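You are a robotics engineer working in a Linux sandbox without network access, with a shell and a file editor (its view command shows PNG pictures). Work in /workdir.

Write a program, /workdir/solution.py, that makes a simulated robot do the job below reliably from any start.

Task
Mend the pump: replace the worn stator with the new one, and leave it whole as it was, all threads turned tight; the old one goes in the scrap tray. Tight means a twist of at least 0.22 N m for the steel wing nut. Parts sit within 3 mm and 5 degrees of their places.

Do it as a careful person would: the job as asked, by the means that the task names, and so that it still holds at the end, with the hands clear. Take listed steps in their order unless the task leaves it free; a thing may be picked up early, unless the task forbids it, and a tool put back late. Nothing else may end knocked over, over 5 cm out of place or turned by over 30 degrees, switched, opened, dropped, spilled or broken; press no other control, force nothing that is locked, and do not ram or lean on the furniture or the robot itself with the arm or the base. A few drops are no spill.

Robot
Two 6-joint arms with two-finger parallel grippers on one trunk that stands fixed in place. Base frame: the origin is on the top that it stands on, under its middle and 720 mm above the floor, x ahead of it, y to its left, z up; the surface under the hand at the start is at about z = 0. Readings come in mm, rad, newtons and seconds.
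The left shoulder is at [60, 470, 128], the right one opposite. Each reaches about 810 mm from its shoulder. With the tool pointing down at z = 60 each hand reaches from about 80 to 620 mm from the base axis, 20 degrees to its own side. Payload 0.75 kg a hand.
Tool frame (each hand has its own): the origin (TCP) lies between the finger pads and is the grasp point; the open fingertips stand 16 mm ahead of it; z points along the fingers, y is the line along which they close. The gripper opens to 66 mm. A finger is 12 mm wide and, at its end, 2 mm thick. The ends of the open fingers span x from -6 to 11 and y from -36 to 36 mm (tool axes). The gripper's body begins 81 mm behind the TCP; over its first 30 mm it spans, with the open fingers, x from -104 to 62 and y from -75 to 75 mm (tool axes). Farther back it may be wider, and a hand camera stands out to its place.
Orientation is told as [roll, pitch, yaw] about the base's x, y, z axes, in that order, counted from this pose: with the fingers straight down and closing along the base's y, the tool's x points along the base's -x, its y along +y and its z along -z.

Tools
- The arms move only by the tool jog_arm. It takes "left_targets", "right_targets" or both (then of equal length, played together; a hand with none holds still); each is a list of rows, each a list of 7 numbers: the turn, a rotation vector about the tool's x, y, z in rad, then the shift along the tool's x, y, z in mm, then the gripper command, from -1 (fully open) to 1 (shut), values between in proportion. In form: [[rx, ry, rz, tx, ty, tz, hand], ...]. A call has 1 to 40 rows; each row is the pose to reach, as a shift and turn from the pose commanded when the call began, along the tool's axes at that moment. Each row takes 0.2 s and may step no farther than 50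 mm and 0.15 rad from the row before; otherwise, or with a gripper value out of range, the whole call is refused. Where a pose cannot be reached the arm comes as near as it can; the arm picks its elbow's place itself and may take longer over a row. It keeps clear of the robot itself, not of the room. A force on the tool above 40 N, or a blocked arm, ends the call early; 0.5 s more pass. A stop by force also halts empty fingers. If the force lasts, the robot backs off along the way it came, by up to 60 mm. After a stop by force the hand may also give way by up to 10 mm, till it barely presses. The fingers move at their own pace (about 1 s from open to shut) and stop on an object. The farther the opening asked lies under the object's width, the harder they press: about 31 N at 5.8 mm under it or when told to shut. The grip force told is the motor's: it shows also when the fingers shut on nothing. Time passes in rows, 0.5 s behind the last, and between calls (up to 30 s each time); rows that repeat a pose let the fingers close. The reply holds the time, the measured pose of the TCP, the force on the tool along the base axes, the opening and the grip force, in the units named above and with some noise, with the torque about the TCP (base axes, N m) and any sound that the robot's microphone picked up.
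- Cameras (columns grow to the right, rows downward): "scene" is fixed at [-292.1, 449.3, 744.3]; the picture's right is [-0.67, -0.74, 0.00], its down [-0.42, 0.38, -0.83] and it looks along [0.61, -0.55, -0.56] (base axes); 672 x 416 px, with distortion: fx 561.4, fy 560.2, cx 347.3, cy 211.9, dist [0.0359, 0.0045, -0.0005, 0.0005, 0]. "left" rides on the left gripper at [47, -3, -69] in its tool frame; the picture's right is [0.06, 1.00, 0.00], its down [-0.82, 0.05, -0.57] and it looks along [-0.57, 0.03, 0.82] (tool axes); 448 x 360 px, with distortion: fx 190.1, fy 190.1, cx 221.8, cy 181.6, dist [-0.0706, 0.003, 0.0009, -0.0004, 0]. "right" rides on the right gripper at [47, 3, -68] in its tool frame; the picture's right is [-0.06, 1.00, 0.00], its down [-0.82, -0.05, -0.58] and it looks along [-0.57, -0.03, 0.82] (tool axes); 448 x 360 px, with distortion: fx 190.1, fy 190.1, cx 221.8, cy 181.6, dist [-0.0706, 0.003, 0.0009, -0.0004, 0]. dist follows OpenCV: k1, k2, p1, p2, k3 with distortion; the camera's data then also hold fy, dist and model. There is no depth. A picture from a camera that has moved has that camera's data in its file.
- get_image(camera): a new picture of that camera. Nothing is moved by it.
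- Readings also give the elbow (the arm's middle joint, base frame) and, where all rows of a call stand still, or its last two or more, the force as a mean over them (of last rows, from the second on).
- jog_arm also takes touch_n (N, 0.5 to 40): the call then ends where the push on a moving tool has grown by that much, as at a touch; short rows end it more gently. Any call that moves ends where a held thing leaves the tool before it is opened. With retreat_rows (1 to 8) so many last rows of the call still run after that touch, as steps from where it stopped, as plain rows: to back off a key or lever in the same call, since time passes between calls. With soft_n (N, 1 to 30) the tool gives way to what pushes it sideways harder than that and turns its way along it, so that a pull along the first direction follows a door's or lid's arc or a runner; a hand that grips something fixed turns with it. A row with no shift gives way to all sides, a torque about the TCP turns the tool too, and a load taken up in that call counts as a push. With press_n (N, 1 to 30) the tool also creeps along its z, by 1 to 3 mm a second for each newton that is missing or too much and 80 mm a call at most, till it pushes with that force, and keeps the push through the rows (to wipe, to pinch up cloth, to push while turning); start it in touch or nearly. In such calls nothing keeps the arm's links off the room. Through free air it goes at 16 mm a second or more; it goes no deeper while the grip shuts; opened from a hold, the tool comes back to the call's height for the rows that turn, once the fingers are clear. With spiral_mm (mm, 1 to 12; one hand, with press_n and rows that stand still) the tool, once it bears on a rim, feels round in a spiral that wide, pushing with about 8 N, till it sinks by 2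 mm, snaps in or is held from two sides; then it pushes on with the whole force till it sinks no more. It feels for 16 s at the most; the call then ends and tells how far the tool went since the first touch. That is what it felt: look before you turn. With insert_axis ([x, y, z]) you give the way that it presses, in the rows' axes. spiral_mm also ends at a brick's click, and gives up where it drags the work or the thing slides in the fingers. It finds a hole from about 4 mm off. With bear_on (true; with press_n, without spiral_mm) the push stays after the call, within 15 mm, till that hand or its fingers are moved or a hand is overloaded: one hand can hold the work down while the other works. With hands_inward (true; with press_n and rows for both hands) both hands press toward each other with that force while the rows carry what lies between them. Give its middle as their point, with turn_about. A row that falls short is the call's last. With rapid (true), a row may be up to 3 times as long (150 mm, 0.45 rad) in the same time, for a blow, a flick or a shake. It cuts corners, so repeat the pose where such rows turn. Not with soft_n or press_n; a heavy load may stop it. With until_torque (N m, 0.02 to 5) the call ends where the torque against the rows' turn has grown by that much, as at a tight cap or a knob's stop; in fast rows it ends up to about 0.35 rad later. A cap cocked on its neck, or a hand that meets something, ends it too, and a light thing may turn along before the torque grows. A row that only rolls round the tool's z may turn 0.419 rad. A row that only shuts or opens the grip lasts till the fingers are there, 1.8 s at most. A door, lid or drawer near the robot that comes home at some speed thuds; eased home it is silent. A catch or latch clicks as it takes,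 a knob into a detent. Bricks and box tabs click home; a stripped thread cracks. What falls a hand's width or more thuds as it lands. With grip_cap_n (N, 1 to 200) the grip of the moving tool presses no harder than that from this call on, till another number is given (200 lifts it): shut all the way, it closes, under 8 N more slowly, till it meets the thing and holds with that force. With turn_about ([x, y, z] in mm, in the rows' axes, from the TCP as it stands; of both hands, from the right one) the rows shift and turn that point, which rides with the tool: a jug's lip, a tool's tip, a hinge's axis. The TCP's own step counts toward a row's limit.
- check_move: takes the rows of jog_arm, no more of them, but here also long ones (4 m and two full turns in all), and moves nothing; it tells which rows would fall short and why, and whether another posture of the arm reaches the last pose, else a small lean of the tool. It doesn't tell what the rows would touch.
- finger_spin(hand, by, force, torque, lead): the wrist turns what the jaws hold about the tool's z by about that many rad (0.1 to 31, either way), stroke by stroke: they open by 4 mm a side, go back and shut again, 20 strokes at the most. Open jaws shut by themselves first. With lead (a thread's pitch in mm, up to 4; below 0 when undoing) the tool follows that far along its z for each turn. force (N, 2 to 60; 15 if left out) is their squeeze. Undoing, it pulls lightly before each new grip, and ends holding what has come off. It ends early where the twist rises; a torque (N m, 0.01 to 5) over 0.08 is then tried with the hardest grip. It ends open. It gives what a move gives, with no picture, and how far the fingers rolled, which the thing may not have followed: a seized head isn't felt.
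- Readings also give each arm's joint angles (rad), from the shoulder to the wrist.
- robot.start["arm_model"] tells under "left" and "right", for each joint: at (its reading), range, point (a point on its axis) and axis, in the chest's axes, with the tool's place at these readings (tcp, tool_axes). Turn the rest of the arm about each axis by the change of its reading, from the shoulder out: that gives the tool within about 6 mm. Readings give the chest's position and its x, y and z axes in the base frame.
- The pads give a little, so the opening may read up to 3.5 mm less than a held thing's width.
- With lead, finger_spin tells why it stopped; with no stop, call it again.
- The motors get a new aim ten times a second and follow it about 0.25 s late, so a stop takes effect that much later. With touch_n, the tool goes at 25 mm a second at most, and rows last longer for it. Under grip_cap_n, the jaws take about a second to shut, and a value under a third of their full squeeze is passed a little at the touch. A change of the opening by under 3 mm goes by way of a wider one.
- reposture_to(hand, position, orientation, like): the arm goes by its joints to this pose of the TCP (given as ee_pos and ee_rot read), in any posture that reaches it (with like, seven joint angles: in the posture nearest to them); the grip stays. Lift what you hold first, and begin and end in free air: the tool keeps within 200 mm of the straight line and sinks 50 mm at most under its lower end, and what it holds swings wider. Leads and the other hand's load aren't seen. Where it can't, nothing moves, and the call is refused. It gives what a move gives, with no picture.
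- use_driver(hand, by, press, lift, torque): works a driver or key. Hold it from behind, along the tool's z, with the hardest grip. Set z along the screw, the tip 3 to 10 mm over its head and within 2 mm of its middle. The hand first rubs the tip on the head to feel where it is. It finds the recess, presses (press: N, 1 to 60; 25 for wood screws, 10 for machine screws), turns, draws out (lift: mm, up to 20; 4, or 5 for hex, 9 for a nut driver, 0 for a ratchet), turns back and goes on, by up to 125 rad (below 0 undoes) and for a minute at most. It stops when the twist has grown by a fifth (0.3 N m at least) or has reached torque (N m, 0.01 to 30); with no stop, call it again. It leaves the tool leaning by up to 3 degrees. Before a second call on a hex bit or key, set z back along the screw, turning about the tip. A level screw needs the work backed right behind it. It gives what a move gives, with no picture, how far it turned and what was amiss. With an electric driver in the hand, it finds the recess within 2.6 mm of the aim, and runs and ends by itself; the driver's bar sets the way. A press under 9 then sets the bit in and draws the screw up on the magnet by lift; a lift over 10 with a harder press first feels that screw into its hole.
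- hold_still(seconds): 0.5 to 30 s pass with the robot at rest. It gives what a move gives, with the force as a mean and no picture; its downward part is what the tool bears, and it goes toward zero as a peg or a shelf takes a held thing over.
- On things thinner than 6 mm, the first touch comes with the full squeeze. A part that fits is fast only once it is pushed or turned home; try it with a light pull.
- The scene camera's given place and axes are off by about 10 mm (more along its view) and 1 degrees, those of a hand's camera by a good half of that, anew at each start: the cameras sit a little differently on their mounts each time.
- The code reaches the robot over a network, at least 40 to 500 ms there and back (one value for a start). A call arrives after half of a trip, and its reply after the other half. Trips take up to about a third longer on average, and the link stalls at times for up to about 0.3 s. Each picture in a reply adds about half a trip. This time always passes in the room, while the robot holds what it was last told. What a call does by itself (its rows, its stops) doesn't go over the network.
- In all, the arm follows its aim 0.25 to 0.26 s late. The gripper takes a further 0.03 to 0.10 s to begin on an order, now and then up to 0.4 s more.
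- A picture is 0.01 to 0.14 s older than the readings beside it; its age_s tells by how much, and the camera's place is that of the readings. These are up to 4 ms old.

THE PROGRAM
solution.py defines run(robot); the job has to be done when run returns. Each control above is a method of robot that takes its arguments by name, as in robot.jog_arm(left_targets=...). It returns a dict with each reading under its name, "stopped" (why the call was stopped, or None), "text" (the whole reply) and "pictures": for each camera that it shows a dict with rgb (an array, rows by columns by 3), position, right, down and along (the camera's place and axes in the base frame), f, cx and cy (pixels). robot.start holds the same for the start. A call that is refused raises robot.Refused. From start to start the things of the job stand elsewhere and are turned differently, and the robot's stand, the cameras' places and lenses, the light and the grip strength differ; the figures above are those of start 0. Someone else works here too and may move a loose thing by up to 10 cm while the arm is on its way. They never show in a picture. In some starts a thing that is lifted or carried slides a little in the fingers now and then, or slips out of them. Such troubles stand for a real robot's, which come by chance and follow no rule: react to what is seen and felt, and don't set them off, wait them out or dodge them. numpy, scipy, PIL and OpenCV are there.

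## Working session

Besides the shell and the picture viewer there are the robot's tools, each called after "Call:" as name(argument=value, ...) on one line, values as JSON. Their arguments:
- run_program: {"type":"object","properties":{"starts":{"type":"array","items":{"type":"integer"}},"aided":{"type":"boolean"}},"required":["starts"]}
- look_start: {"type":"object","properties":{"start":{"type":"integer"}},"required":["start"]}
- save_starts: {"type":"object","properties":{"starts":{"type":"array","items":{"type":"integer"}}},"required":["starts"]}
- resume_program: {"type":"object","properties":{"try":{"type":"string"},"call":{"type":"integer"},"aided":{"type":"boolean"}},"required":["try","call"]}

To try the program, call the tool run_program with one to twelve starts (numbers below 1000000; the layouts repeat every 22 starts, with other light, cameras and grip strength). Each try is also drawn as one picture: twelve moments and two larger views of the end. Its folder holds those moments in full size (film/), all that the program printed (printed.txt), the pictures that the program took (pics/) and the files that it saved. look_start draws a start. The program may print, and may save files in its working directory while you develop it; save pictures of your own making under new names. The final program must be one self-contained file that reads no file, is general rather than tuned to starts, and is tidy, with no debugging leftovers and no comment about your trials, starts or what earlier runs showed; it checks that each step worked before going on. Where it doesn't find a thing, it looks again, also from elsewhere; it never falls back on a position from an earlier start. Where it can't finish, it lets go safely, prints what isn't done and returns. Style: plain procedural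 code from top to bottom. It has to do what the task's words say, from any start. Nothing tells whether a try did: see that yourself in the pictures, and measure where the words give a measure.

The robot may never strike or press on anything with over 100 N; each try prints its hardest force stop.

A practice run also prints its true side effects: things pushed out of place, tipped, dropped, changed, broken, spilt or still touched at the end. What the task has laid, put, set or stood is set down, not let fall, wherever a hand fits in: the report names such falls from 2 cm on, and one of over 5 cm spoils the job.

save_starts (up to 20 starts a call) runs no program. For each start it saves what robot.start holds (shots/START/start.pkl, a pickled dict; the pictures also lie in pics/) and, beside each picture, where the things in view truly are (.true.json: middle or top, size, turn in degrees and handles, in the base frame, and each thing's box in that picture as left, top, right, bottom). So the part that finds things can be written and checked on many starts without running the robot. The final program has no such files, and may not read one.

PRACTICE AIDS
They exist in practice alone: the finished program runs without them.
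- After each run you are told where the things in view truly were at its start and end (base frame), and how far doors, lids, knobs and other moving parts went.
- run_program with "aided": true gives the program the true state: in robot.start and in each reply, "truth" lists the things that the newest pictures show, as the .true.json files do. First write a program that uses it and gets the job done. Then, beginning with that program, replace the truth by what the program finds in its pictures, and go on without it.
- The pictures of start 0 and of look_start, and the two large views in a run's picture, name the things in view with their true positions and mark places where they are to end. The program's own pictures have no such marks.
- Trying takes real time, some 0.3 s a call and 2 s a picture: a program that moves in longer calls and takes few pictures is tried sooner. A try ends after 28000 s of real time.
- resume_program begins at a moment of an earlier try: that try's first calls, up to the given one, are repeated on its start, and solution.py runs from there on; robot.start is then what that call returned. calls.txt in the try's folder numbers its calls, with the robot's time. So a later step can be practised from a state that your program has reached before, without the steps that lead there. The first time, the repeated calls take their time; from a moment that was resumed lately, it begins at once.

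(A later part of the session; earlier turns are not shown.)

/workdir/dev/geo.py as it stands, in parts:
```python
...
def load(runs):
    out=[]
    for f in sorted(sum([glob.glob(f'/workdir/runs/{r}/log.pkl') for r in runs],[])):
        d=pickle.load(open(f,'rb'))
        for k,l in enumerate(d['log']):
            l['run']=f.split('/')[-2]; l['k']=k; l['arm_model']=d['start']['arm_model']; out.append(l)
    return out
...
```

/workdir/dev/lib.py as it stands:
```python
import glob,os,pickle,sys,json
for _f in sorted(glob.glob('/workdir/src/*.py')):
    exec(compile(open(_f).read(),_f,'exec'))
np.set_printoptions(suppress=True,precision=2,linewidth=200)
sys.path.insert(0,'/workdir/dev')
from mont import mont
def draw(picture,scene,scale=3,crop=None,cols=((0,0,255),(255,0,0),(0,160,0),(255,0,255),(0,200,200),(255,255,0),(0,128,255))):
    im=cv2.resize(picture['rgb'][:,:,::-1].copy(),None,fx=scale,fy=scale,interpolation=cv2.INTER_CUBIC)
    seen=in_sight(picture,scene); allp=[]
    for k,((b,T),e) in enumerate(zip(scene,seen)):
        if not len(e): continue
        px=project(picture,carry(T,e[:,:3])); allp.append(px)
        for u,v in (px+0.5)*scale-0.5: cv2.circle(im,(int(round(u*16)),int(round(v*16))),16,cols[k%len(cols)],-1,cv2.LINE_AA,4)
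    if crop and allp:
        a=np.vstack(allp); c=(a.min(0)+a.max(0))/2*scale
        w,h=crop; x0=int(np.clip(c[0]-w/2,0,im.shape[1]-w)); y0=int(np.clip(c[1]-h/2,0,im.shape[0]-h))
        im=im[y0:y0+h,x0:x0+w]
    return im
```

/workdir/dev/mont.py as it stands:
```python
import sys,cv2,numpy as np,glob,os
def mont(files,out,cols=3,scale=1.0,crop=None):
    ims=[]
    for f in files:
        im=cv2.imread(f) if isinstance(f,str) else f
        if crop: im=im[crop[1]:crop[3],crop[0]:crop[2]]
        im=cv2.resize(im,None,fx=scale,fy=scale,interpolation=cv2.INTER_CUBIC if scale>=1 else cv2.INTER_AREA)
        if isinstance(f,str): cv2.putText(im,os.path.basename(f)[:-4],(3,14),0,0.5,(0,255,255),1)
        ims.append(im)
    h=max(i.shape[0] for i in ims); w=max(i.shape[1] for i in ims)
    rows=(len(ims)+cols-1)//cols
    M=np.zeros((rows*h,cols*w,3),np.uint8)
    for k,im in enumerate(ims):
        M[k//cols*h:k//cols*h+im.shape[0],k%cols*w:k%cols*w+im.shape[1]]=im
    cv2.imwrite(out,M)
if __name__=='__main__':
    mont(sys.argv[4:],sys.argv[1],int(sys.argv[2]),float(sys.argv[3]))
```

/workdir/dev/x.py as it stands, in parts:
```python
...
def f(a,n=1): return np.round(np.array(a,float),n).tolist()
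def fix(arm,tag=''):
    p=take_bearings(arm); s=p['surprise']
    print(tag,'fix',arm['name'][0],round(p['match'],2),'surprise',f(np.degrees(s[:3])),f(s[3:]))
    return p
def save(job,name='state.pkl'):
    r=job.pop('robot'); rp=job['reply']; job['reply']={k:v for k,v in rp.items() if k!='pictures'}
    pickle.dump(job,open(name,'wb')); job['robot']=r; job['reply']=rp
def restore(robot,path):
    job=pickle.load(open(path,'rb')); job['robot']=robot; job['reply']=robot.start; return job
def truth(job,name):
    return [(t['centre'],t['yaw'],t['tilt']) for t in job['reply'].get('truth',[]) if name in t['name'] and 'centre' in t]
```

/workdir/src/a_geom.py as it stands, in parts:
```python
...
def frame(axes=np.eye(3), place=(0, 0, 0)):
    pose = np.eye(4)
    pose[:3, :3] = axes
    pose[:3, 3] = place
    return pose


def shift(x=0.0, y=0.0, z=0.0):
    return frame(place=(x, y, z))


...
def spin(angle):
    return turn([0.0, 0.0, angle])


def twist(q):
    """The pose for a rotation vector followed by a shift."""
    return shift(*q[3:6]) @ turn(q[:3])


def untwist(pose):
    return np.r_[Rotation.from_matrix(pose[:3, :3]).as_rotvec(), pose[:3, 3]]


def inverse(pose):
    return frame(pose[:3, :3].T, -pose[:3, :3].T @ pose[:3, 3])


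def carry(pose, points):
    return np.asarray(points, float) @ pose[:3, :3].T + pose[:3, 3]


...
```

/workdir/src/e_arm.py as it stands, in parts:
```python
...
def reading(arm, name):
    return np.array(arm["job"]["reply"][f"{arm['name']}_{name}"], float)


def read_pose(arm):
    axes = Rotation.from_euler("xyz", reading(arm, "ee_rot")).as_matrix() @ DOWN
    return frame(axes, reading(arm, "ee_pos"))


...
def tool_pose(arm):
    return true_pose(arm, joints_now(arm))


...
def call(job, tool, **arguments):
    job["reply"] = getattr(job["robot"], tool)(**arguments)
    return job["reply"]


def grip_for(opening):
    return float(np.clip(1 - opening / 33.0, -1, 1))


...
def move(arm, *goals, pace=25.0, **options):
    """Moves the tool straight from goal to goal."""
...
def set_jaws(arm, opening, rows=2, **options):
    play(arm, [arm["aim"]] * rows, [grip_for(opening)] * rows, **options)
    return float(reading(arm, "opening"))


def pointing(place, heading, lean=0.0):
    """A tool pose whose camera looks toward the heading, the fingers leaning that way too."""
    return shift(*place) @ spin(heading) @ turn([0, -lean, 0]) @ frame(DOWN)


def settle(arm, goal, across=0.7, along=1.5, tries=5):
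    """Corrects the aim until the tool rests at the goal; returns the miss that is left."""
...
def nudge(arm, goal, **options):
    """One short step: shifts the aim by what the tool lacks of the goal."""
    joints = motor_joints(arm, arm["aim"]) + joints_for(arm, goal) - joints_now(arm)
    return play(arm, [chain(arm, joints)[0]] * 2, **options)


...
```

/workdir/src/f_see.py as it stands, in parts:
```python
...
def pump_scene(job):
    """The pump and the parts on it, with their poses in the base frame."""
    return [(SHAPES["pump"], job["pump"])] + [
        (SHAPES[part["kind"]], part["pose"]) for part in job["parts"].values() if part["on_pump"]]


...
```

View /tmp/m.png

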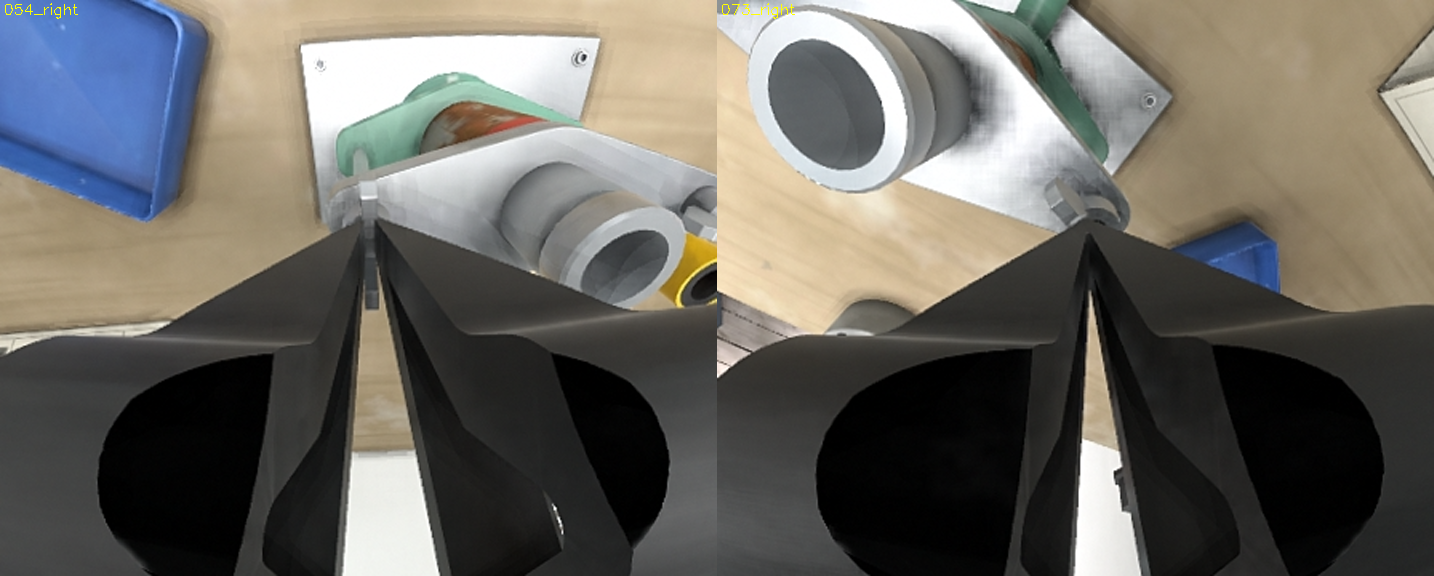

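```bash
cd /workdir && cat >> dev/x.py <<'E'
import time
def rolls(a0,a1,z0,z1,g,step=0.41):
    n=int(abs(a1-a0)/step)+1
    return [[0,0,a0+(a1-a0)*(k+1)/n,0,0,z0+(z1-z0)*(k+1)/n,g] for k in range(n)]
def rows(arm,rs,**o):
    r=call(arm['job'],'jog_arm',**{arm['name']+'_targets':[[float(v) for v in x] for x in rs]},**o)
    arm['aim']=arm['aim']@twist(np.array(rs[-1][:6],float)); arm['grip']=rs[-1][6]
    if r['stopped']: arm['aim']=read_pose(arm)
    return r
def st(arm,tag,what='nut',idx=-1):
    j=arm['job']; r=j['reply']; T=tool_pose(arm); t=truth(j,what)
    print(tag,r['time_s'],r['stopped'] or '','pos',f(T[:3,3]),'aim-read',f(arm['aim'][:3,3]-read_pose(arm)[:3,3]),'J7',reading(arm,'joint angles')[6],'op',reading(arm,'opening'),'F',f(reading(arm,'contact_force')),'T',reading(arm,'wrist_torque')[2],t[idx] if t else None,*[l for l in r['text'].split('\n') if 'heard' in l])
E
cat > solution.py <<'E'
exec(open('/workdir/dev/x.py').read())
def run(robot):
    job=restore(robot,'/workdir/runs/009_start0/state.pkl'); P=job['pump'][:3,3]
    L,R=job['arms']['left'],job['arms']['right']
    N=P+[0,-62,0]
    G=pointing(N+[0,0,144+18.5],np.pi/2)
    move(R,shift(0,0,26)@G); fix(R)
    set_jaws(R,34)
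    for z in (20,15,10,6,3,0):
        nudge(R,shift(0,0,z)@G); print(z,f(gap(shift(0,0,z)@G,tool_pose(R))[3:]))
    print(f(settle(R,G,1,1.0))); fix(R)
    set_jaws(R,0,rows=1); st(R,'grip'); g0=grip_for(46); fix(R)
    for k in range(10):
        rs=[[0,0,0,0,0,0,g0]]+rolls(0,np.pi,0,0,g0); rs+=[rs[-1]]*2+[rs[-1][:6]+[1]]+rolls(np.pi,0,0,-0.625,1); rs+=[rs[-1]]
        rows(R,rs); st(R,f'stroke{k}')
    fix(R); print(truth(job,'nut'))
    rs=[[0,0,0,0,0,0,g0]]+rolls(0,np.pi,0,0,g0); rs+=[rs[-1]]*2+[rs[-1][:6]+[1]]
    rows(R,rs); st(R,'regrip')
    save(job)
    for k in range(7):
        rows(R,rolls(0,-0.78,0,-0.16,1)); st(R,f'turn{k}')
        z=tool_pose(R)[2,3]
        rows(R,[[0,0,0,0,0,-12,1]]*3); st(R,'  pull')
        if tool_pose(R)[2,3]>z+3: break
        rows(R,[[0,0,0,0,0,12,1]]*1)
    fix(R)
E
```

```text
(no output)
```

Call:
resume_program(try="009_start0", call=21, aided=true)

```text
start 0: the program ran to its end; ended at 128 s after 51 calls; force stops 0; side effects: pump nut is still touched; picture: runs/012_start0/film.png
truly, at the start (base frame, mm): new stator middle [370.0, 200.0, 36.0], turned -101.0 degrees; pump seal ring middle [277.0, 0.0, 122.0], turned -90.0 degrees; pump outlet flange middle [277.0, 0.0, 153.0], turned -90.0 degrees; steel wing nut middle [277.0, 62.0, 151.0], turned -90.0 degrees; steel wing nut middle [277.0, -62.0, 151.0], turned -90.0 degrees; worn stator middle [277.0, 0.0, 80.0], turned -90.0 degrees; scrap tray top [219.0, -249.0, 4.0], turned -120.0 degrees; scrap tray middle [219.0, -249.0, 20.0], turned -120.0 degrees; mould yoke middle [325.0, 369.0, 9.0], turned -90.0 degrees
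truly, at the end (base frame, mm): new stator middle [370.0, 200.0, 36.0], turned -101.0 degrees; pump seal ring middle [277.0, 0.0, 122.0], turned -90.0 degrees; pump outlet flange middle [277.0, 0.0, 154.0], turned -90.0 degrees; steel wing nut middle [277.0, 62.0, 151.0], turned -90.0 degrees; steel wing nut middle [277.0, -62.0, 159.0], turned -162.0 degrees; worn stator middle [277.0, 0.0, 80.0], turned -90.0 degrees; scrap tray top [219.0, -249.0, 4.0], turned -120.0 degrees; scrap tray middle [219.0, -249.0, 20.0], turned -120.0 degrees; mould yoke middle [325.0, 369.0, 9.0], turned -90.0 degrees; mould yoke middle [325.0, 425.0, 9.0], turned -90.0 degrees; mould partition middle [242.0, 487.0, 29.0], turned -90.0 degrees; mould partition middle [328.0, 487.0, 29.0], turned -90.0 degrees; mould partition middle [242.0, 529.0, 29.0], turned -90.0 degrees; mould partition middle [328.0, 529.0, 29.0], turned -90.0 degrees; mould partition middle [242.0, 571.0, 29.0], turned -90.0 degrees; mould partition middle [328.0, 571.0, 29.0], turned -90.0 degrees
ke9 101.8  pos [276.9, -62.8, 167.6] aim-read [0.6, 2.0, 1.2] J7 -0.511 op 14.0 F [-3.0, -2.8, 3.0] T -0.03 ([277.0, -62.0, 158.0], -116.0, 0)
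 fix r 0.64 surprise [-0.0, 0.0, -0.1] [-0.2, -0.1, -0.0]
[([277.0, 62.0, 151.0], -90.0, 0), ([277.0, -62.0, 158.0], -116.0, 0)]
regrip 106.8  pos [276.9, -61.2, 167.8] aim-read [0.6, -0.5, 1.1] J7 2.621 op 14.0 F [-0.3, 0.6, -0.6] T 0.03 ([277.0, -62.0, 158.0], -116.0, 0)
turn0 108.0  pos [276.0, -61.4, 168.0] aim-read [1.6, -0.2, 1.1] J7 1.855 op 14.0 F [-1.9, -0.9, 1.6] T -0.08 ([277.0, -62.0, 158.0], -71.0, 0)
  pull 109.2  pos [275.9, -61.3, 168.1] aim-read [1.3, -0.7, 13.0] J7 1.854 op 14.0 F [0.7, 1.4, -13.3] T -0.04 ([277.0, -62.0, 158.0], -71.0, 0)
turn1 111.0  pos [275.7, -62.1, 168.0] aim-read [2.0, 0.8, 1.2] J7 1.08 op 14.0 F [-2.9, -3.5, 3.0] T -0.08 ([277.0, -62.0, 158.0], -26.0, 0)
  pull 112.2  pos [275.7, -62.0, 168.2] aim-read [1.6, 0.3, 13.1] J7 1.073 op 14.0 F [0.1, 1.4, -13.1] T -0.08 ([277.0, -62.0, 158.0], -26.0, 0)
turn2 114.0  pos [276.0, -62.7, 167.9] aim-read [1.6, 1.7, 1.3] J7 0.297 op 13.9 F [-1.8, -3.4, 5.1] T -0.05 ([277.0, -62.0, 158.0], 19.0, 0)
  pull 115.2  pos [275.9, -62.7, 168.1] aim-read [1.3, 1.3, 13.2] J7 0.291 op 13.9 F [0.7, 0.4, -11.6] T -0.08 ([277.0, -62.0, 158.0], 19.0, 0)
turn3 117.0  pos [276.6, -62.8, 168.1] aim-read [0.8, 1.9, 1.3] J7 -0.478 op 13.9 F [-1.1, -1.3, 5.4] T -0.05 ([277.0, -62.0, 158.0], 63.0, 0)
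  pull 118.2  pos [276.6, -62.8, 168.2] aim-read [0.4, 1.5, 13.2] J7 -0.487 op 13.9 F [0.3, -0.9, -13.1] T -0.09 ([277.0, -62.0, 158.0], 64.0, 0)
turn4 120.1  pos [277.3, -62.6, 168.3] aim-read [-0.1, 1.7, 1.3] J7 -1.26 op 13.9 F [-1.7, -2.4, 4.6] T -0.02 ([277.0, -62.0, 158.0], 108.0, 0)
  pull 121.3  pos [277.1, -62.6, 168.4] aim-read [-0.3, 1.3, 13.2] J7 -1.267 op 13.9 F [1.4, 2.3, -13.4] T -0.05 ([277.0, -62.0, 158.0], 108.0, 0)
turn5 123.2  pos [277.7, -62.1, 168.5] aim-read [-0.7, 1.0, 1.2] J7 -2.039 op 13.9 F [-1.0, -0.9, 3.2] T -0.05 ([277.0, -62.0, 159.0], 153.0, 0)
  pull 124.4  pos [277.6, -62.0, 168.6] aim-read [-1.0, 0.5, 13.1] J7 -2.049 op 13.9 F [2.8, 2.5, -15.2] T -0.09 ([277.0, -62.0, 159.0], 153.0, 0)
turn6 126.3  pos [277.6, -61.6, 168.7] aim-read [-0.4, 0.2, 1.2] J7 -2.826 op 13.9 F [-0.7, -1.0, 2.7] T -0.1 ([277.0, -62.0, 159.0], -162.0, 0)
  pull 127.5  pos [277.5, -61.5, 168.9] aim-read [-0.7, -0.3, 13.1] J7 -2.833 op 13.9 F [2.2, 2.6, -14.8] T -0.08 ([277.0, -62.0, 159.0], -162.0, 0)
 fix r 0.59 surprise [-0.1, 0.3, 0.5] [1.0, 0.4, 0.8]
```

```bash
cd /workdir; cat runs/012*/printed.txt | head -22;  python3 dev/mont.py /tmp/m.png 3 1.2 $(ls runs/012_start0/pics/*right.png | tail -5)
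```

```text
 fix r 0.79 surprise [-0.0, 0.3, -0.0] [-0.5, 0.1, -0.1]
20 [0.9, -0.2, -1.6]
15 [0.0, 0.7, -1.1]
10 [-0.6, -0.7, 0.2]
6 [-0.3, 0.3, 2.8]
3 [-0.3, 0.3, 1.1]
0 [0.2, -0.2, 3.6]
[-0.4, -1.7, 1.8]
 fix r 0.78 surprise [-0.2, -0.0, 0.0] [0.1, 0.6, -0.1]
grip 42.5  pos [277.0, -61.1, 160.8] aim-read [0.8, 0.4, 1.8] J7 -0.52 op 14.6 F [-0.4, -0.8, -0.3] T 0.0 ([277.0, -62.0, 151.0], -90.0, 0)
 fix r 0.77 surprise [0.0, -0.0, 0.0] [-0.1, 0.1, -0.2]
stroke0 48.8  pos [277.1, -66.3, 160.9] aim-read [0.6, 5.7, 2.3] J7 -0.508 op 13.5 F [-3.7, -7.6, 5.0] T -0.06 ([277.0, -62.0, 152.0], 70.0, 0)
stroke1 54.7  pos [276.9, -63.3, 161.4] aim-read [0.8, 2.6, 2.4] J7 -0.506 op 13.9 F [-1.7, -3.1, -0.1] T -0.05 ([277.0, -62.0, 153.0], -112.0, 0)
stroke2 60.5  pos [276.8, -62.1, 162.4] aim-read [0.8, 1.4, 2.0] J7 -0.504 op 13.9 F [-1.0, -1.3, 0.8] T -0.07 ([277.0, -62.0, 153.0], 66.0, 0)
stroke3 66.4  pos [276.8, -61.8, 163.0] aim-read [0.8, 1.1, 2.0] J7 -0.504 op 13.9 F [-1.9, -0.5, -2.3] T -0.09 ([277.0, -62.0, 154.0], -115.0, 0)
stroke4 72.3  pos [277.1, -62.9, 163.9] aim-read [0.5, 2.2, 1.7] J7 -0.508 op 14.0 F [-1.8, -5.2, 0.1] T -0.09 ([277.0, -62.0, 154.0], 65.0, 0)
stroke5 78.4  pos [276.7, -62.1, 164.3] aim-read [0.9, 1.4, 2.0] J7 -0.501 op 14.0 F [-2.0, -1.7, 0.2] T -0.06 ([277.0, -62.0, 155.0], -116.0, 0)
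stroke6 84.3  pos [276.9, -62.0, 165.0] aim-read [0.7, 1.2, 1.9] J7 -0.504 op 14.0 F [-1.6, -2.6, 0.0] T -0.07 ([277.0, -62.0, 156.0], 64.0, 0)
stroke7 90.2  pos [276.8, -61.6, 165.9] aim-read [0.7, 0.8, 1.6] J7 -0.506 op 14.0 F [-2.0, -0.9, 0.2] T -0.1 ([277.0, -62.0, 156.0], -115.0, 0)
stroke8 96.0  pos [276.7, -62.7, 166.4] aim-read [0.8, 1.9, 1.7] J7 -0.51 op 14.0 F [-1.3, -3.4, 0.0] T -0.08 ([277.0, -62.0, 157.0], 64.0, 0)
stroke9 101.8  pos [276.9, -62.8, 167.6] aim-read [0.6, 2.0, 1.2] J7 -0.511 op 14.0 F [-3.0, -2.8, 3.0] T -0.03 ([277.0, -62.0, 158.0], -116.0, 0)
 fix r 0.64 surprise [-0.0, 0.0, -0.1] [-0.2, -0.1, -0.0]
```

View /tmp/m.png

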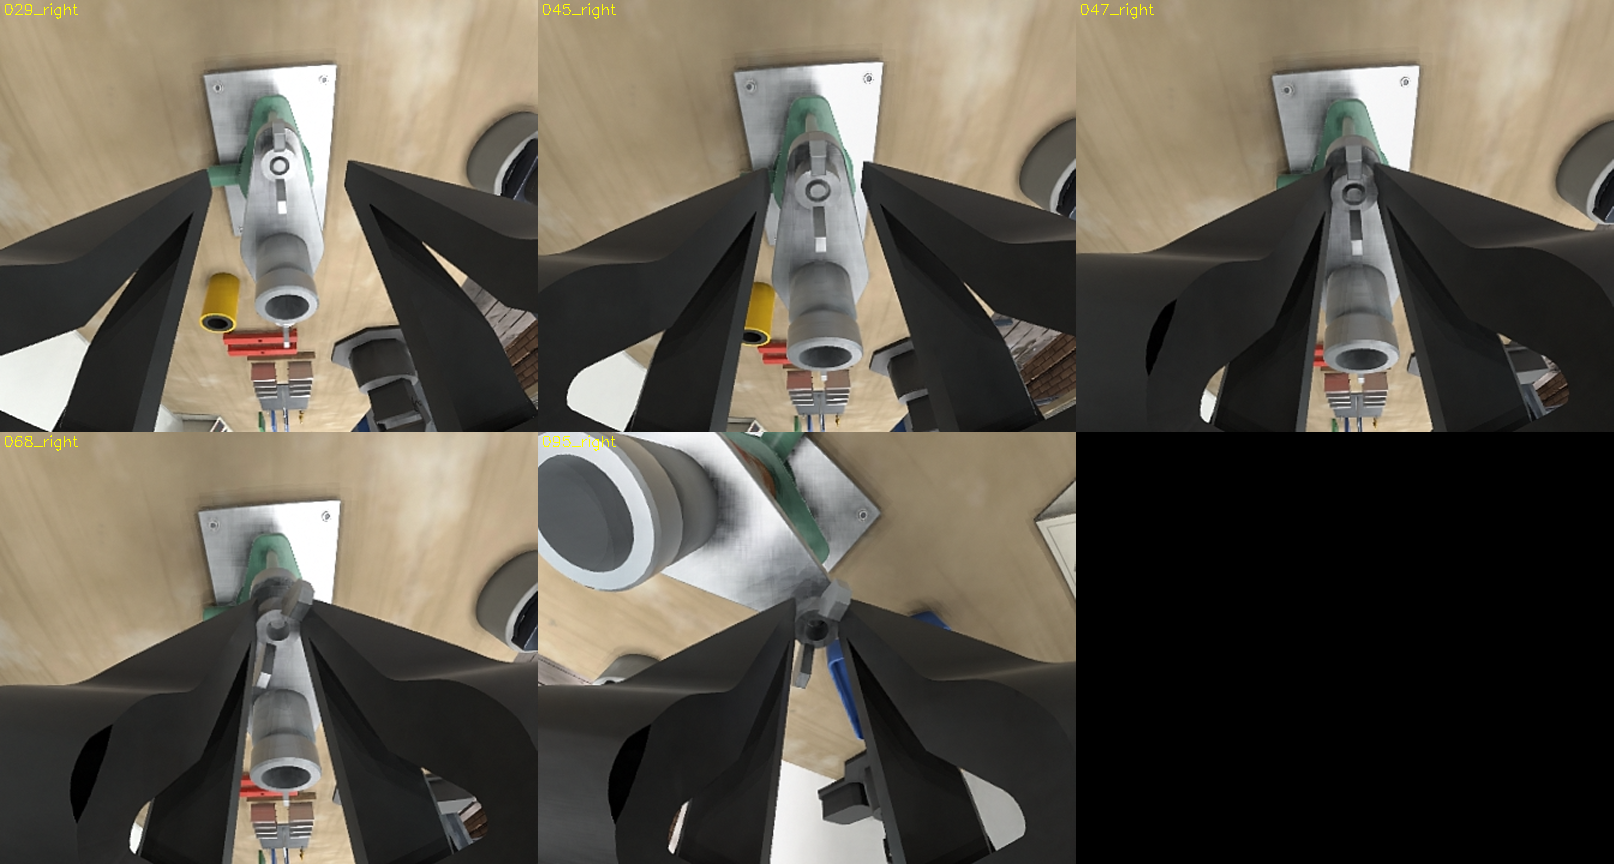

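```bash
cd /workdir && tail -3 runs/012_start0/calls.txt; cat > solution.py <<'E'
exec(open('/workdir/dev/x.py').read())
def run(robot):
    job=restore(robot,'/workdir/runs/012_start0/state.pkl'); P=job['pump'][:3,3]
    L,R=job['arms']['left'],job['arms']['right']
    R['aim']=R['aim']@twist(np.array([0,0,-0.78*7,0,0,-0.16*7]))
    g0=grip_for(46)
    rs=[[0,0,0,0,0,0,g0]]+rolls(0,np.pi,0,0,g0); rs+=[rs[-1]]*2+[rs[-1][:6]+[1]]
    rows(R,rs); st(R,'regrip')
    for k in range(4):
        rows(R,rolls(0,-0.78,0,-0.16,1)); st(R,f'turn{k}')
        z=tool_pose(R)[2,3]
        rows(R,[[0,0,0,0,0,-12,1]]*3); st(R,'  pull')
        if tool_pose(R)[2,3]>z+3: break
        rows(R,[[0,0,0,0,0,12,1]]*1)
    fix(R); save(job)
E
```

```text
70 127.5 s jog_arm
71 128.3 s jog_arm
72 128.4 s get_image
```

Call:
resume_program(try="012_start0", call=72, aided=true)

```text
start 0: the program ran to its end; ended at 137 s after 7 calls; force stops 0; side effects: pump nut is still touched; picture: runs/013_start0/film.png
truly, at the start (base frame, mm): new stator middle [370.0, 200.0, 36.0], turned -101.0 degrees; pump seal ring middle [277.0, 0.0, 122.0], turned -90.0 degrees; pump outlet flange middle [277.0, 0.0, 153.0], turned -90.0 degrees; steel wing nut middle [277.0, 62.0, 151.0], turned -90.0 degrees; steel wing nut middle [277.0, -62.0, 151.0], turned -90.0 degrees; worn stator middle [277.0, 0.0, 80.0], turned -90.0 degrees; scrap tray top [219.0, -249.0, 4.0], turned -120.0 degrees; scrap tray middle [219.0, -249.0, 20.0], turned -120.0 degrees; mould yoke middle [325.0, 369.0, 9.0], turned -90.0 degrees
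truly, at the end (base frame, mm): new stator middle [370.0, 200.0, 36.0], turned -101.0 degrees; pump seal ring middle [277.0, 0.0, 122.0], turned -90.0 degrees; pump outlet flange middle [277.0, 0.0, 154.0], turned -90.0 degrees; steel wing nut middle [277.0, 62.0, 151.0], turned -90.0 degrees; steel wing nut middle [276.0, -64.0, 163.0], turned -72.0 degrees; worn stator middle [277.0, 0.0, 80.0], turned -90.0 degrees; scrap tray top [219.0, -249.0, 4.0], turned -120.0 degrees; scrap tray middle [219.0, -249.0, 20.0], turned -120.0 degrees; mould yoke middle [325.0, 369.0, 9.0], turned -90.0 degrees; mould yoke middle [325.0, 425.0, 9.0], turned -90.0 degrees; mould partition middle [242.0, 487.0, 29.0], turned -90.0 degrees; mould partition middle [328.0, 487.0, 29.0], turned -90.0 degrees; mould partition middle [242.0, 529.0, 29.0], turned -90.0 degrees; mould partition middle [328.0, 529.0, 29.0], turned -90.0 degrees; mould partition middle [242.0, 571.0, 29.0], turned -90.0 degrees; mould partition middle [328.0, 571.0, 29.0], turned -90.0 degrees
regrip 131.8  pos [277.8, -60.7, 167.6] aim-read [-0.2, -0.3, 2.3] J7 0.305 op 13.8 F [0.1, 0.9, 1.1] T 0.04 ([277.0, -62.0, 159.0], -162.0, 0)
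turn0 132.9  pos [276.8, -60.1, 167.6] aim-read [0.6, -0.8, 2.4] J7 -0.459 op 13.8 F [-1.5, -0.4, 2.6] T -0.06 ([277.0, -62.0, 159.0], -118.0, 0)
  pull 134.1  pos [276.7, -60.1, 167.9] aim-read [0.3, -1.2, 14.2] J7 -0.466 op 13.8 F [0.9, 2.0, -15.7] T -0.07 ([277.0, -62.0, 159.0], -117.0, 0)
turn1 136.0  pos [275.9, -60.1, 167.9] aim-read [1.3, -0.8, 2.3] J7 -1.239 op 13.8 F [-1.6, -0.7, 4.3] T -0.04 ([277.0, -62.0, 159.0], -73.0, 0)
  pull 137.2  pos [274.8, -62.3, 171.3] aim-read [2.0, 1.0, 11.0] J7 -1.246 op 13.8 F [-1.4, 0.4, -1.1] T -0.03 ([276.0, -64.0, 163.0], -72.0, 1)
 fix r 0.69 surprise [0.1, 0.0, -0.1] [0.3, -0.0, 0.8]
```

```bash
cd /workdir
cat >> dev/lib.py <<'E'
def loadpic(path):
    d=json.load(open(path[:-4]+'.json')); d['rgb']=cv2.imread(path)[:,:,::-1].copy(); return d
E
cat runs/013_start0/pics/*right.json | head -40; ls runs/013_start0/pics; tail -8 runs/013_start0/calls.txt
```

```text
{"position": [307.0, -25.6, 235.6], "right": [0.6681, -0.7441, 0.0032], "down": [-0.6254, -0.559, 0.5444], "along": [-0.4033, -0.3657, -0.8389], "f": 190.1, "cx": 221.8, "cy": 181.6, "fy": 190.1, "dist": [-0.0706, 0.003, 0.0009, -0.0004, 0], "model": "radial", "age_s": 0.124}{"position": [300.8, -92.8, 237.5], "right": [-0.751, -0.6598, -0.0241], "down": [-0.5531, 0.6088, 0.5686], "along": [-0.3605, 0.4404, -0.8222], "f": 190.1, "cx": 221.8, "cy": 181.6, "fy": 190.1, "dist": [-0.0706, 0.003, 0.0009, -0.0004, 0], "model": "radial", "age_s": 0.122}096_right.json
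096_right.png
104_right.json
104_right.png
72 127.8 s get_image
73 131.8 s jog_arm
74 132.9 s jog_arm
75 134.1 s jog_arm
76 134.9 s jog_arm
77 136.0 s jog_arm
78 137.2 s jog_arm
79 137.3 s get_image
```

```bash
cd /workdir && cat >> src/f_see.py <<'E'


def sight_held(arm, picture, spread=(0.05, 0.05, 0.3, 3.0, 1.5, 3.0)):
    """Measures how the held part lies in the hand; returns how well its edges matched."""
    body, before = SHAPES[arm["held"]["kind"]], inverse(arm["mount"]) @ arm["hold"]
    q, matches = fit([picture], lambda q: [[(body, before @ twist(q))]], spread)
    arm["hold"] = arm["hold"] @ twist(q)
    return matches[0][1]
E
cat > solution.py <<'E'
exec(open('/workdir/dev/x.py').read())
def run(robot):
    job=restore(robot,'/workdir/runs/013_start0/state.pkl'); P=job['pump'][:3,3]
    L,R=job['arms']['left'],job['arms']['right']
    N=P+[0,-62,0]
    nut=job['parts']['nut-']; nut['on_pump']=False; R['held']=nut
    R['hold']=inverse(tool_pose(R))@shift(276,-64,151.7)@spin(np.radians(-72+90))
    job['parts']['flange']['pose']=shift(0,0,0.3)@job['parts']['flange']['pose']
    def look(tag):
        p=fix(R); m=sight_held(R,p); print('   hold',round(m,2),f(R['hold'][:3,3]),f(np.degrees(untwist(frame(DOWN)@R['hold'])[:3])),'nut at',f((tool_pose(R)@R['hold'])[:3,3]),truth(job,'nut')[-1])
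        cv2.imwrite(f'o_{tag}.png',draw(p,[(SHAPES['nut'],inverse(R['mount'])@R['hold'])]+[(b,inverse(p['camera'])@T) for b,T in pump_scene(job)],3,(700,700)))
    def goal(d,z):
        T=pointing([0,0,0],np.pi/2); return shift(*(N+[d[0],d[1],z]-carry(T,R['hold'][:3,3])))@T
    for t,d in enumerate([(0,0),(1.2,0),(0,-2),(2.8,0),(0,3.5)]):
        move(R,goal(d,165)); look(f'{t}a')
        nudge(R,goal(d,159)); nudge(R,goal(d,155)); settle(R,goal(d,154),0.5,2.0,6); look(f'{t}b')
        for k in range(3):
            rows(R,[[0,0,0,0,0,3,1],[0,0,0,0,0,6,1]]); st(R,' down'); 
        print('   nut at',f((tool_pose(R)@R['hold'])[:3,3]))
        rows(R,rolls(0,-2.3,0,0,1)); st(R,' back')
        print('   nut at',f((tool_pose(R)@R['hold'])[:3,3]))
        rows(R,rolls(0,5.4,0,1.1,1)); st(R,' on')
        print('   nut at',f((tool_pose(R)@R['hold'])[:3,3]))
        rows(R,[[0,0,0,0,0,-14,1]]+[[0,0,0,0,0,-26,1]]*3); st(R,' pull')
        if reading(R,'contact_force')[2]<-7:
            rows(R,[[0,0,0,0,0,8,1]]+rolls(0,-5.6,8,6,1)); rows(R,[[0,0,0,0,0,-16,1]]*3); st(R,' undone')
            if reading(R,'contact_force')[2]<-7: break
    save(job)
E
```

```text
(no output)
```

Call:
resume_program(try="013_start0", call=79, aided=true)

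```text
start 0: the program ran to its end; ended at 250 s after 78 calls; force stops 0; side effects: none; picture: runs/014_start0/film.png
truly, at the start (base frame, mm): new stator middle [370.0, 200.0, 36.0], turned -101.0 degrees; pump seal ring middle [277.0, 0.0, 122.0], turned -90.0 degrees; pump outlet flange middle [277.0, 0.0, 153.0], turned -90.0 degrees; steel wing nut middle [277.0, 62.0, 151.0], turned -90.0 degrees; steel wing nut middle [277.0, -62.0, 151.0], turned -90.0 degrees; worn stator middle [277.0, 0.0, 80.0], turned -90.0 degrees; scrap tray top [219.0, -249.0, 4.0], turned -120.0 degrees; scrap tray middle [219.0, -249.0, 20.0], turned -120.0 degrees; mould yoke middle [325.0, 369.0, 9.0], turned -90.0 degrees
truly, at the end (base frame, mm): new stator middle [370.0, 200.0, 36.0], turned -101.0 degrees; pump seal ring middle [277.0, 0.0, 122.0], turned -90.0 degrees; pump outlet flange middle [277.0, 0.0, 154.0], turned -90.0 degrees; steel wing nut middle [277.0, 62.0, 151.0], turned -90.0 degrees; steel wing nut middle [277.0, -62.0, 156.0], turned -131.0 degrees; worn stator middle [277.0, 0.0, 80.0], turned -90.0 degrees; scrap tray top [219.0, -249.0, 4.0], turned -120.0 degrees; scrap tray middle [219.0, -249.0, 20.0], turned -120.0 degrees; mould yoke middle [325.0, 369.0, 9.0], turned -90.0 degrees; mould yoke middle [325.0, 425.0, 9.0], turned -90.0 degrees; mould partition middle [242.0, 487.0, 29.0], turned -90.0 degrees; mould partition middle [328.0, 487.0, 29.0], turned -90.0 degrees; mould partition middle [242.0, 529.0, 29.0], turned -90.0 degrees; mould partition middle [328.0, 529.0, 29.0], turned -90.0 degrees; mould partition middle [242.0, 571.0, 29.0], turned -90.0 degrees; mould partition middle [328.0, 571.0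, 29.0], turned -90.0 degrees
4, -116.2] nut at [277.0, -64.4, 164.0] ([277.0, -62.0, 157.0], 67.0, 0)
 fix r 0.77 surprise [-0.1, -0.1, 0.0] [-0.1, 0.5, -0.1]
   hold 0.43 [3.4, -0.4, 22.8] [0.8, -0.5, -122.0] nut at [281.0, -63.5, 153.0] ([277.0, -62.0, 157.0], 67.0, 0)
 down 215.3  pos [281.5, -58.5, 175.8] aim-read [-2.3, 3.0, -5.2] J7 -0.527 op 0.0 F [-0.6, -2.2, 1.8] T 0.02 ([277.0, -62.0, 157.0], 67.0, 0)
 down 216.3  pos [282.6, -58.5, 174.2] aim-read [-3.3, 3.2, -9.7] J7 -0.527 op 0.0 F [-0.5, -3.2, 10.9] T 0.0 ([277.0, -62.0, 157.0], 67.0, 0)
 down 217.3  pos [282.5, -58.6, 174.1] aim-read [-3.0, 3.5, -15.7] J7 -0.525 op 0.0 F [-2.1, -4.8, 15.6] T 0.05 ([277.0, -62.0, 157.0], 67.0, 0)
   nut at [283.3, -61.7, 151.3]
 back 219.1  pos [278.8, -51.5, 170.0] aim-read [0.5, -4.2, -11.6] J7 -2.812 op 0.0 F [0.1, 5.0, 6.6] T -0.04 ([277.0, -62.0, 157.0], 133.0, 0)
   nut at [281.6, -48.1, 147.4]
 on 222.5  pos [289.7, -60.7, 163.7] aim-read [-10.1, 4.8, -6.1] J7 2.566 op 0.0 F [2.4, -1.0, 3.0] T 0.04 ([277.0, -62.0, 157.0], 104.0, 0)
   nut at [289.6, -57.1, 140.9]
 pull 223.9  pos [279.8, -60.9, 178.5] aim-read [-0.9, 4.1, 5.3] J7 2.573 op 0.0 F [-0.5, -2.0, -1.1] T 0.01 ([277.0, -62.0, 157.0], 104.0, 0)
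 fix r 0.8 surprise [0.2, 0.1, -0.1] [0.2, -0.5, 0.2]
   hold 0.38 [3.2, -1.0, 22.6] [0.7, 0.5, -119.7] nut at [278.9, -62.1, 164.5] ([277.0, -62.0, 157.0], 105.0, 0)
 fix r 0.79 surprise [-0.1, -0.0, 0.0] [-0.2, -0.4, -0.0]
   hold 0.35 [2.9, -0.7, 22.4] [0.6, 1.2, -118.8] nut at [278.6, -59.0, 153.8] ([277.0, -62.0, 157.0], 105.0, 0)
 down 240.7  pos [277.8, -56.0, 176.1] aim-read [-15.7, 8.6, -9.3] J7 -0.518 op 0.0 F [3.7, -5.9, 10.2] T -0.04 ([277.0, -62.0, 157.0], 105.0, 0)
 down 241.7  pos [277.9, -56.1, 176.0] aim-read [-15.8, 8.9, -15.3] J7 -0.518 op 0.0 F [2.7, -7.2, 14.6] T 0.02 ([277.0, -62.0, 157.0], 105.0, 0)
 down 242.7  pos [277.9, -56.1, 175.8] aim-read [-15.7, 9.1, -21.2] J7 -0.518 op 0.0 F [1.5, -7.5, 18.2] T -0.01 ([277.0, -62.0, 157.0], 105.0, 0)
   nut at [278.9, -58.5, 153.3]
 back 244.6  pos [271.9, -49.0, 168.3] aim-read [-9.7, 1.7, -13.6] J7 -2.815 op 0.0 F [2.8, 2.4, 7.9] T -0.05 ([277.0, -62.0, 157.0], 155.0, 0)
   nut at [273.6, -45.9, 146.0]
 on 248.2  pos [262.0, -51.5, 158.2] aim-read [0.5, 4.0, -4.3] J7 2.567 op 0.0 F [-1.2, -3.6, 3.3] T 0.01 ([277.0, -62.0, 156.0], -131.0, 0)
   nut at [260.6, -48.7, 135.9]
 pull 249.6  pos [262.4, -50.7, 178.0] aim-read [-0.0, 2.5, 2.0] J7 2.573 op 0.0 F [-1.4, -2.5, -0.2] T 0.05 ([277.0, -62.0, 156.0], -131.0, 0)
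```

```bash
cd /workdir; cat runs/014*/printed.txt | head -45;  python3 dev/mont.py /tmp/m.png 3 0.75 $(ls runs/014_start0/o_*.png | head -6)
```

```text
 fix r 0.78 surprise [-0.1, -0.0, 0.1] [-0.1, 0.2, -0.3]
   hold 0.85 [1.5, -0.1, 20.9] [-0.4, -0.3, -114.1] nut at [276.3, -62.9, 160.3] ([276.0, -63.0, 172.0], -113.0, 0)
 fix r 0.76 surprise [-0.1, 0.0, -0.1] [0.1, 0.1, -0.0]
   hold 0.84 [1.6, -0.1, 20.7] [-0.5, -0.0, -114.0] nut at [277.2, -61.9, 152.2] ([277.0, -62.0, 164.0], -114.0, 0)
 down 145.8  pos [277.1, -59.9, 169.9] aim-read [1.6, -3.2, 4.4] J7 -0.515 op 13.9 F [0.8, 1.6, 1.3] T 0.01 ([277.0, -62.0, 161.0], -114.0, 0)
 down 146.8  pos [277.0, -60.3, 168.1] aim-read [1.9, -2.6, 0.1] J7 -0.515 op 13.9 F [0.4, 3.2, 4.3] T -0.03 ([277.0, -62.0, 159.0], -114.0, 0)
 down 147.8  pos [277.0, -60.4, 167.9] aim-read [2.1, -2.3, -5.7] J7 -0.515 op 13.9 F [-0.2, 0.7, 8.7] T -0.05 ([277.0, -62.0, 159.0], -114.0, 0)
   nut at [277.2, -61.7, 147.2]
 back 149.2 stopped in row 4 (right hand): the arm was blocked; the commanded pose is now the measured one pos [275.3, -61.7, 167.6] aim-read [0.0, 0.0, 0.0] J7 -0.984 op 23.2 F [-0.6, -1.6, 0.9] T -0.81 ([277.0, -62.0, 159.0], -113.0, 0)
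   nut at [275.6, -62.6, 146.9]
 on 152.1  pos [276.6, -62.9, 167.1] aim-read [-1.4, 0.5, -0.5] J7 3.051 op 13.8 F [0.7, -0.1, -1.3] T 0.06 ([277.0, -62.0, 158.0], 43.0, 0)
   nut at [277.1, -60.9, 146.4]
 pull 153.6 stopped in row 4 (right hand): the held thing left the tool; the commanded pose is now the measured one pos [277.8, -64.4, 183.5] aim-read [0.0, 0.0, 0.0] J7 3.058 op 0.0 F [0.7, 1.9, 1.3] T -0.01 ([277.0, -62.0, 158.0], 48.0, 0)
 fix r 0.74 surprise [0.0, -0.0, -0.1] [-0.0, 0.1, 0.0]
   hold 0.37 [1.2, 0.2, 20.5] [-0.4, 0.4, -110.0] nut at [278.3, -65.1, 165.3] ([277.0, -62.0, 158.0], 48.0, 0)
 fix r 0.75 surprise [-0.1, -0.1, 0.0] [-0.4, 0.0, -0.0]
   hold 0.3 [1.3, 0.4, 20.8] [-0.2, -0.0, -112.8] nut at [278.1, -62.1, 154.8] ([277.0, -62.0, 158.0], 48.0, 0)
 down 165.2  pos [278.5, -60.9, 175.5] aim-read [-3.5, 1.7, -10.4] J7 -0.527 op 0.0 F [-0.5, -0.5, 12.5] T -0.02 ([277.0, -62.0, 158.0], 48.0, 0)
 down 166.3  pos [278.5, -61.1, 175.5] aim-read [-3.3, 2.1, -16.5] J7 -0.527 op 0.0 F [-1.2, -3.1, 16.6] T -0.02 ([277.0, -62.0, 158.0], 48.0, 0)
 down 167.3  pos [278.4, -61.3, 175.5] aim-read [-3.1, 2.4, -22.6] J7 -0.527 op 0.0 F [-2.1, -5.1, 21.8] T -0.01 ([277.0, -62.0, 158.0], 48.0, 0)
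   nut at [278.2, -62.2, 154.7]
 back 169.1  pos [274.8, -61.6, 175.8] aim-read [0.3, 2.2, -22.8] J7 -2.815 op 0.0 F [-4.8, -7.8, 20.4] T -0.08 ([277.0, -62.0, 159.0], 180.0, 0)
   nut at [276.3, -60.7, 155.0]
 on 172.5  pos [275.0, -63.8, 174.7] aim-read [0.4, 4.0, -22.8] J7 2.559 op 0.0 F [-4.3, -8.9, 19.1] T 0.06 ([277.0, -62.0, 158.0], -128.0, 0)
   nut at [275.5, -62.0, 154.0]
 pull 173.9  pos [274.9, -64.1, 177.3] aim-read [0.0, 3.8, 0.8] J7 2.564 op 0.0 F [-1.5, -3.4, -1.8] T 0.04 ([277.0, -62.0, 158.0], -128.0, 0)
 fix r 0.79 surprise [-0.1, 0.1, -0.1] [0.1, 0.3, -0.0]
   hold 0.21 [1.4, 0.3, 20.9] [-0.4, 0.5, -113.1] nut at [269.6, -62.6, 160.2] ([277.0, -62.0, 158.0], -110.0, 0)
 fix r 0.76 surprise [0.0, -0.0, -0.0] [0.0, -0.5, -0.1]
   hold 0.39 [1.9, 0.0, 21.5] [-0.2, 0.1, -115.3] nut at [277.4, -65.1, 153.8] ([277.0, -62.0, 158.0], -124.0, 0)
 down 189.8  pos [277.0, -63.1, 175.3] aim-read [-14.3, 4.7, -3.9] J7 -0.525 op 0.0 F [5.8, 2.4, 7.3] T 0.02 ([277.0, -62.0, 158.0], -125.0, 0)
 down 190.8  pos [277.0, -63.1, 175.0] aim-read [-14.2, 4.9, -9.6] J7 -0.525 op 0.0 F [3.8, -0.4, 10.1] T 0.0 ([277.0, -62.0, 158.0], -126.0, 0)
 down 191.8  pos [277.0, -63.2, 175.0] aim-read [-14.2, 5.1, -15.6] J7 -0.525 op 0.0 F [2.9, -1.4, 14.3] T 0.0 ([277.0, -62.0, 158.0], -126.0, 0)
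   nut at [277.3, -64.5, 153.5]
 back 193.6  pos [270.0, -60.9, 174.9] aim-read [-7.4, 2.4, -15.4] J7 -2.812 op 0.0 F [-0.3, -1.4, 11.5] T -0.05 ([277.0, -62.0, 158.0], -121.0, 0)
   nut at [271.7, -59.0, 153.5]
 on 197.0  pos [275.4, -62.8, 174.0] aim-read [-12.6, 4.0, -15.6] J7 2.566 op 0.0 F [2.1, -2.0, 14.9] T 0.03 ([277.0, -62.0, 157.0], 67.0, 0)
   nut at [275.7, -60.3, 152.6]
 pull 198.4  pos [263.1, -63.2, 183.8] aim-read [-0.4, 3.8, 0.9] J7 2.573 op 0.0 F [-1.1, -3.3, -1.1] T -0.01 ([277.0, -62.0, 157.0], 67.0, 0)
 fix r 0.79 surprise [0.2, 0.0, 0.0] [-0.2, -0.2, 0.0]
   hold 0.4 [2.5, 0.2, 22.1] [0.6, 0.4, -116.2] nut at [277.0, -64.4, 164.0] ([277.0, -62.0, 157.0], 67.0, 0)
 fix r 0.77 surprise [-0.1, -0.1, 0.0] [-0.1, 0.5, -0.1]
   hold 0.43 [3.4, -0.4, 22.8] [0.8, -0.5, -122.0] nut at [281.0, -63.5, 153.0] ([277.0, -62.0, 157.0], 67.0, 0)
 down 215.3  pos [281.5, -58.5, 175.8] aim-read [-2.3, 3.0, -5.2] J7 -0.527 op 0.0 F [-0.6, -2.2, 1.8] T 0.02 ([277.0, -62.0, 157.0], 67.0, 0)
 down 216.3  pos [282.6, -58.5, 174.2] aim-read [-3.3, 3.2, -9.7] J7 -0.527 op 0.0 F [-0.5, -3.2, 10.9] T 0.0 ([277.0, -62.0, 157.0], 67.0, 0)
```

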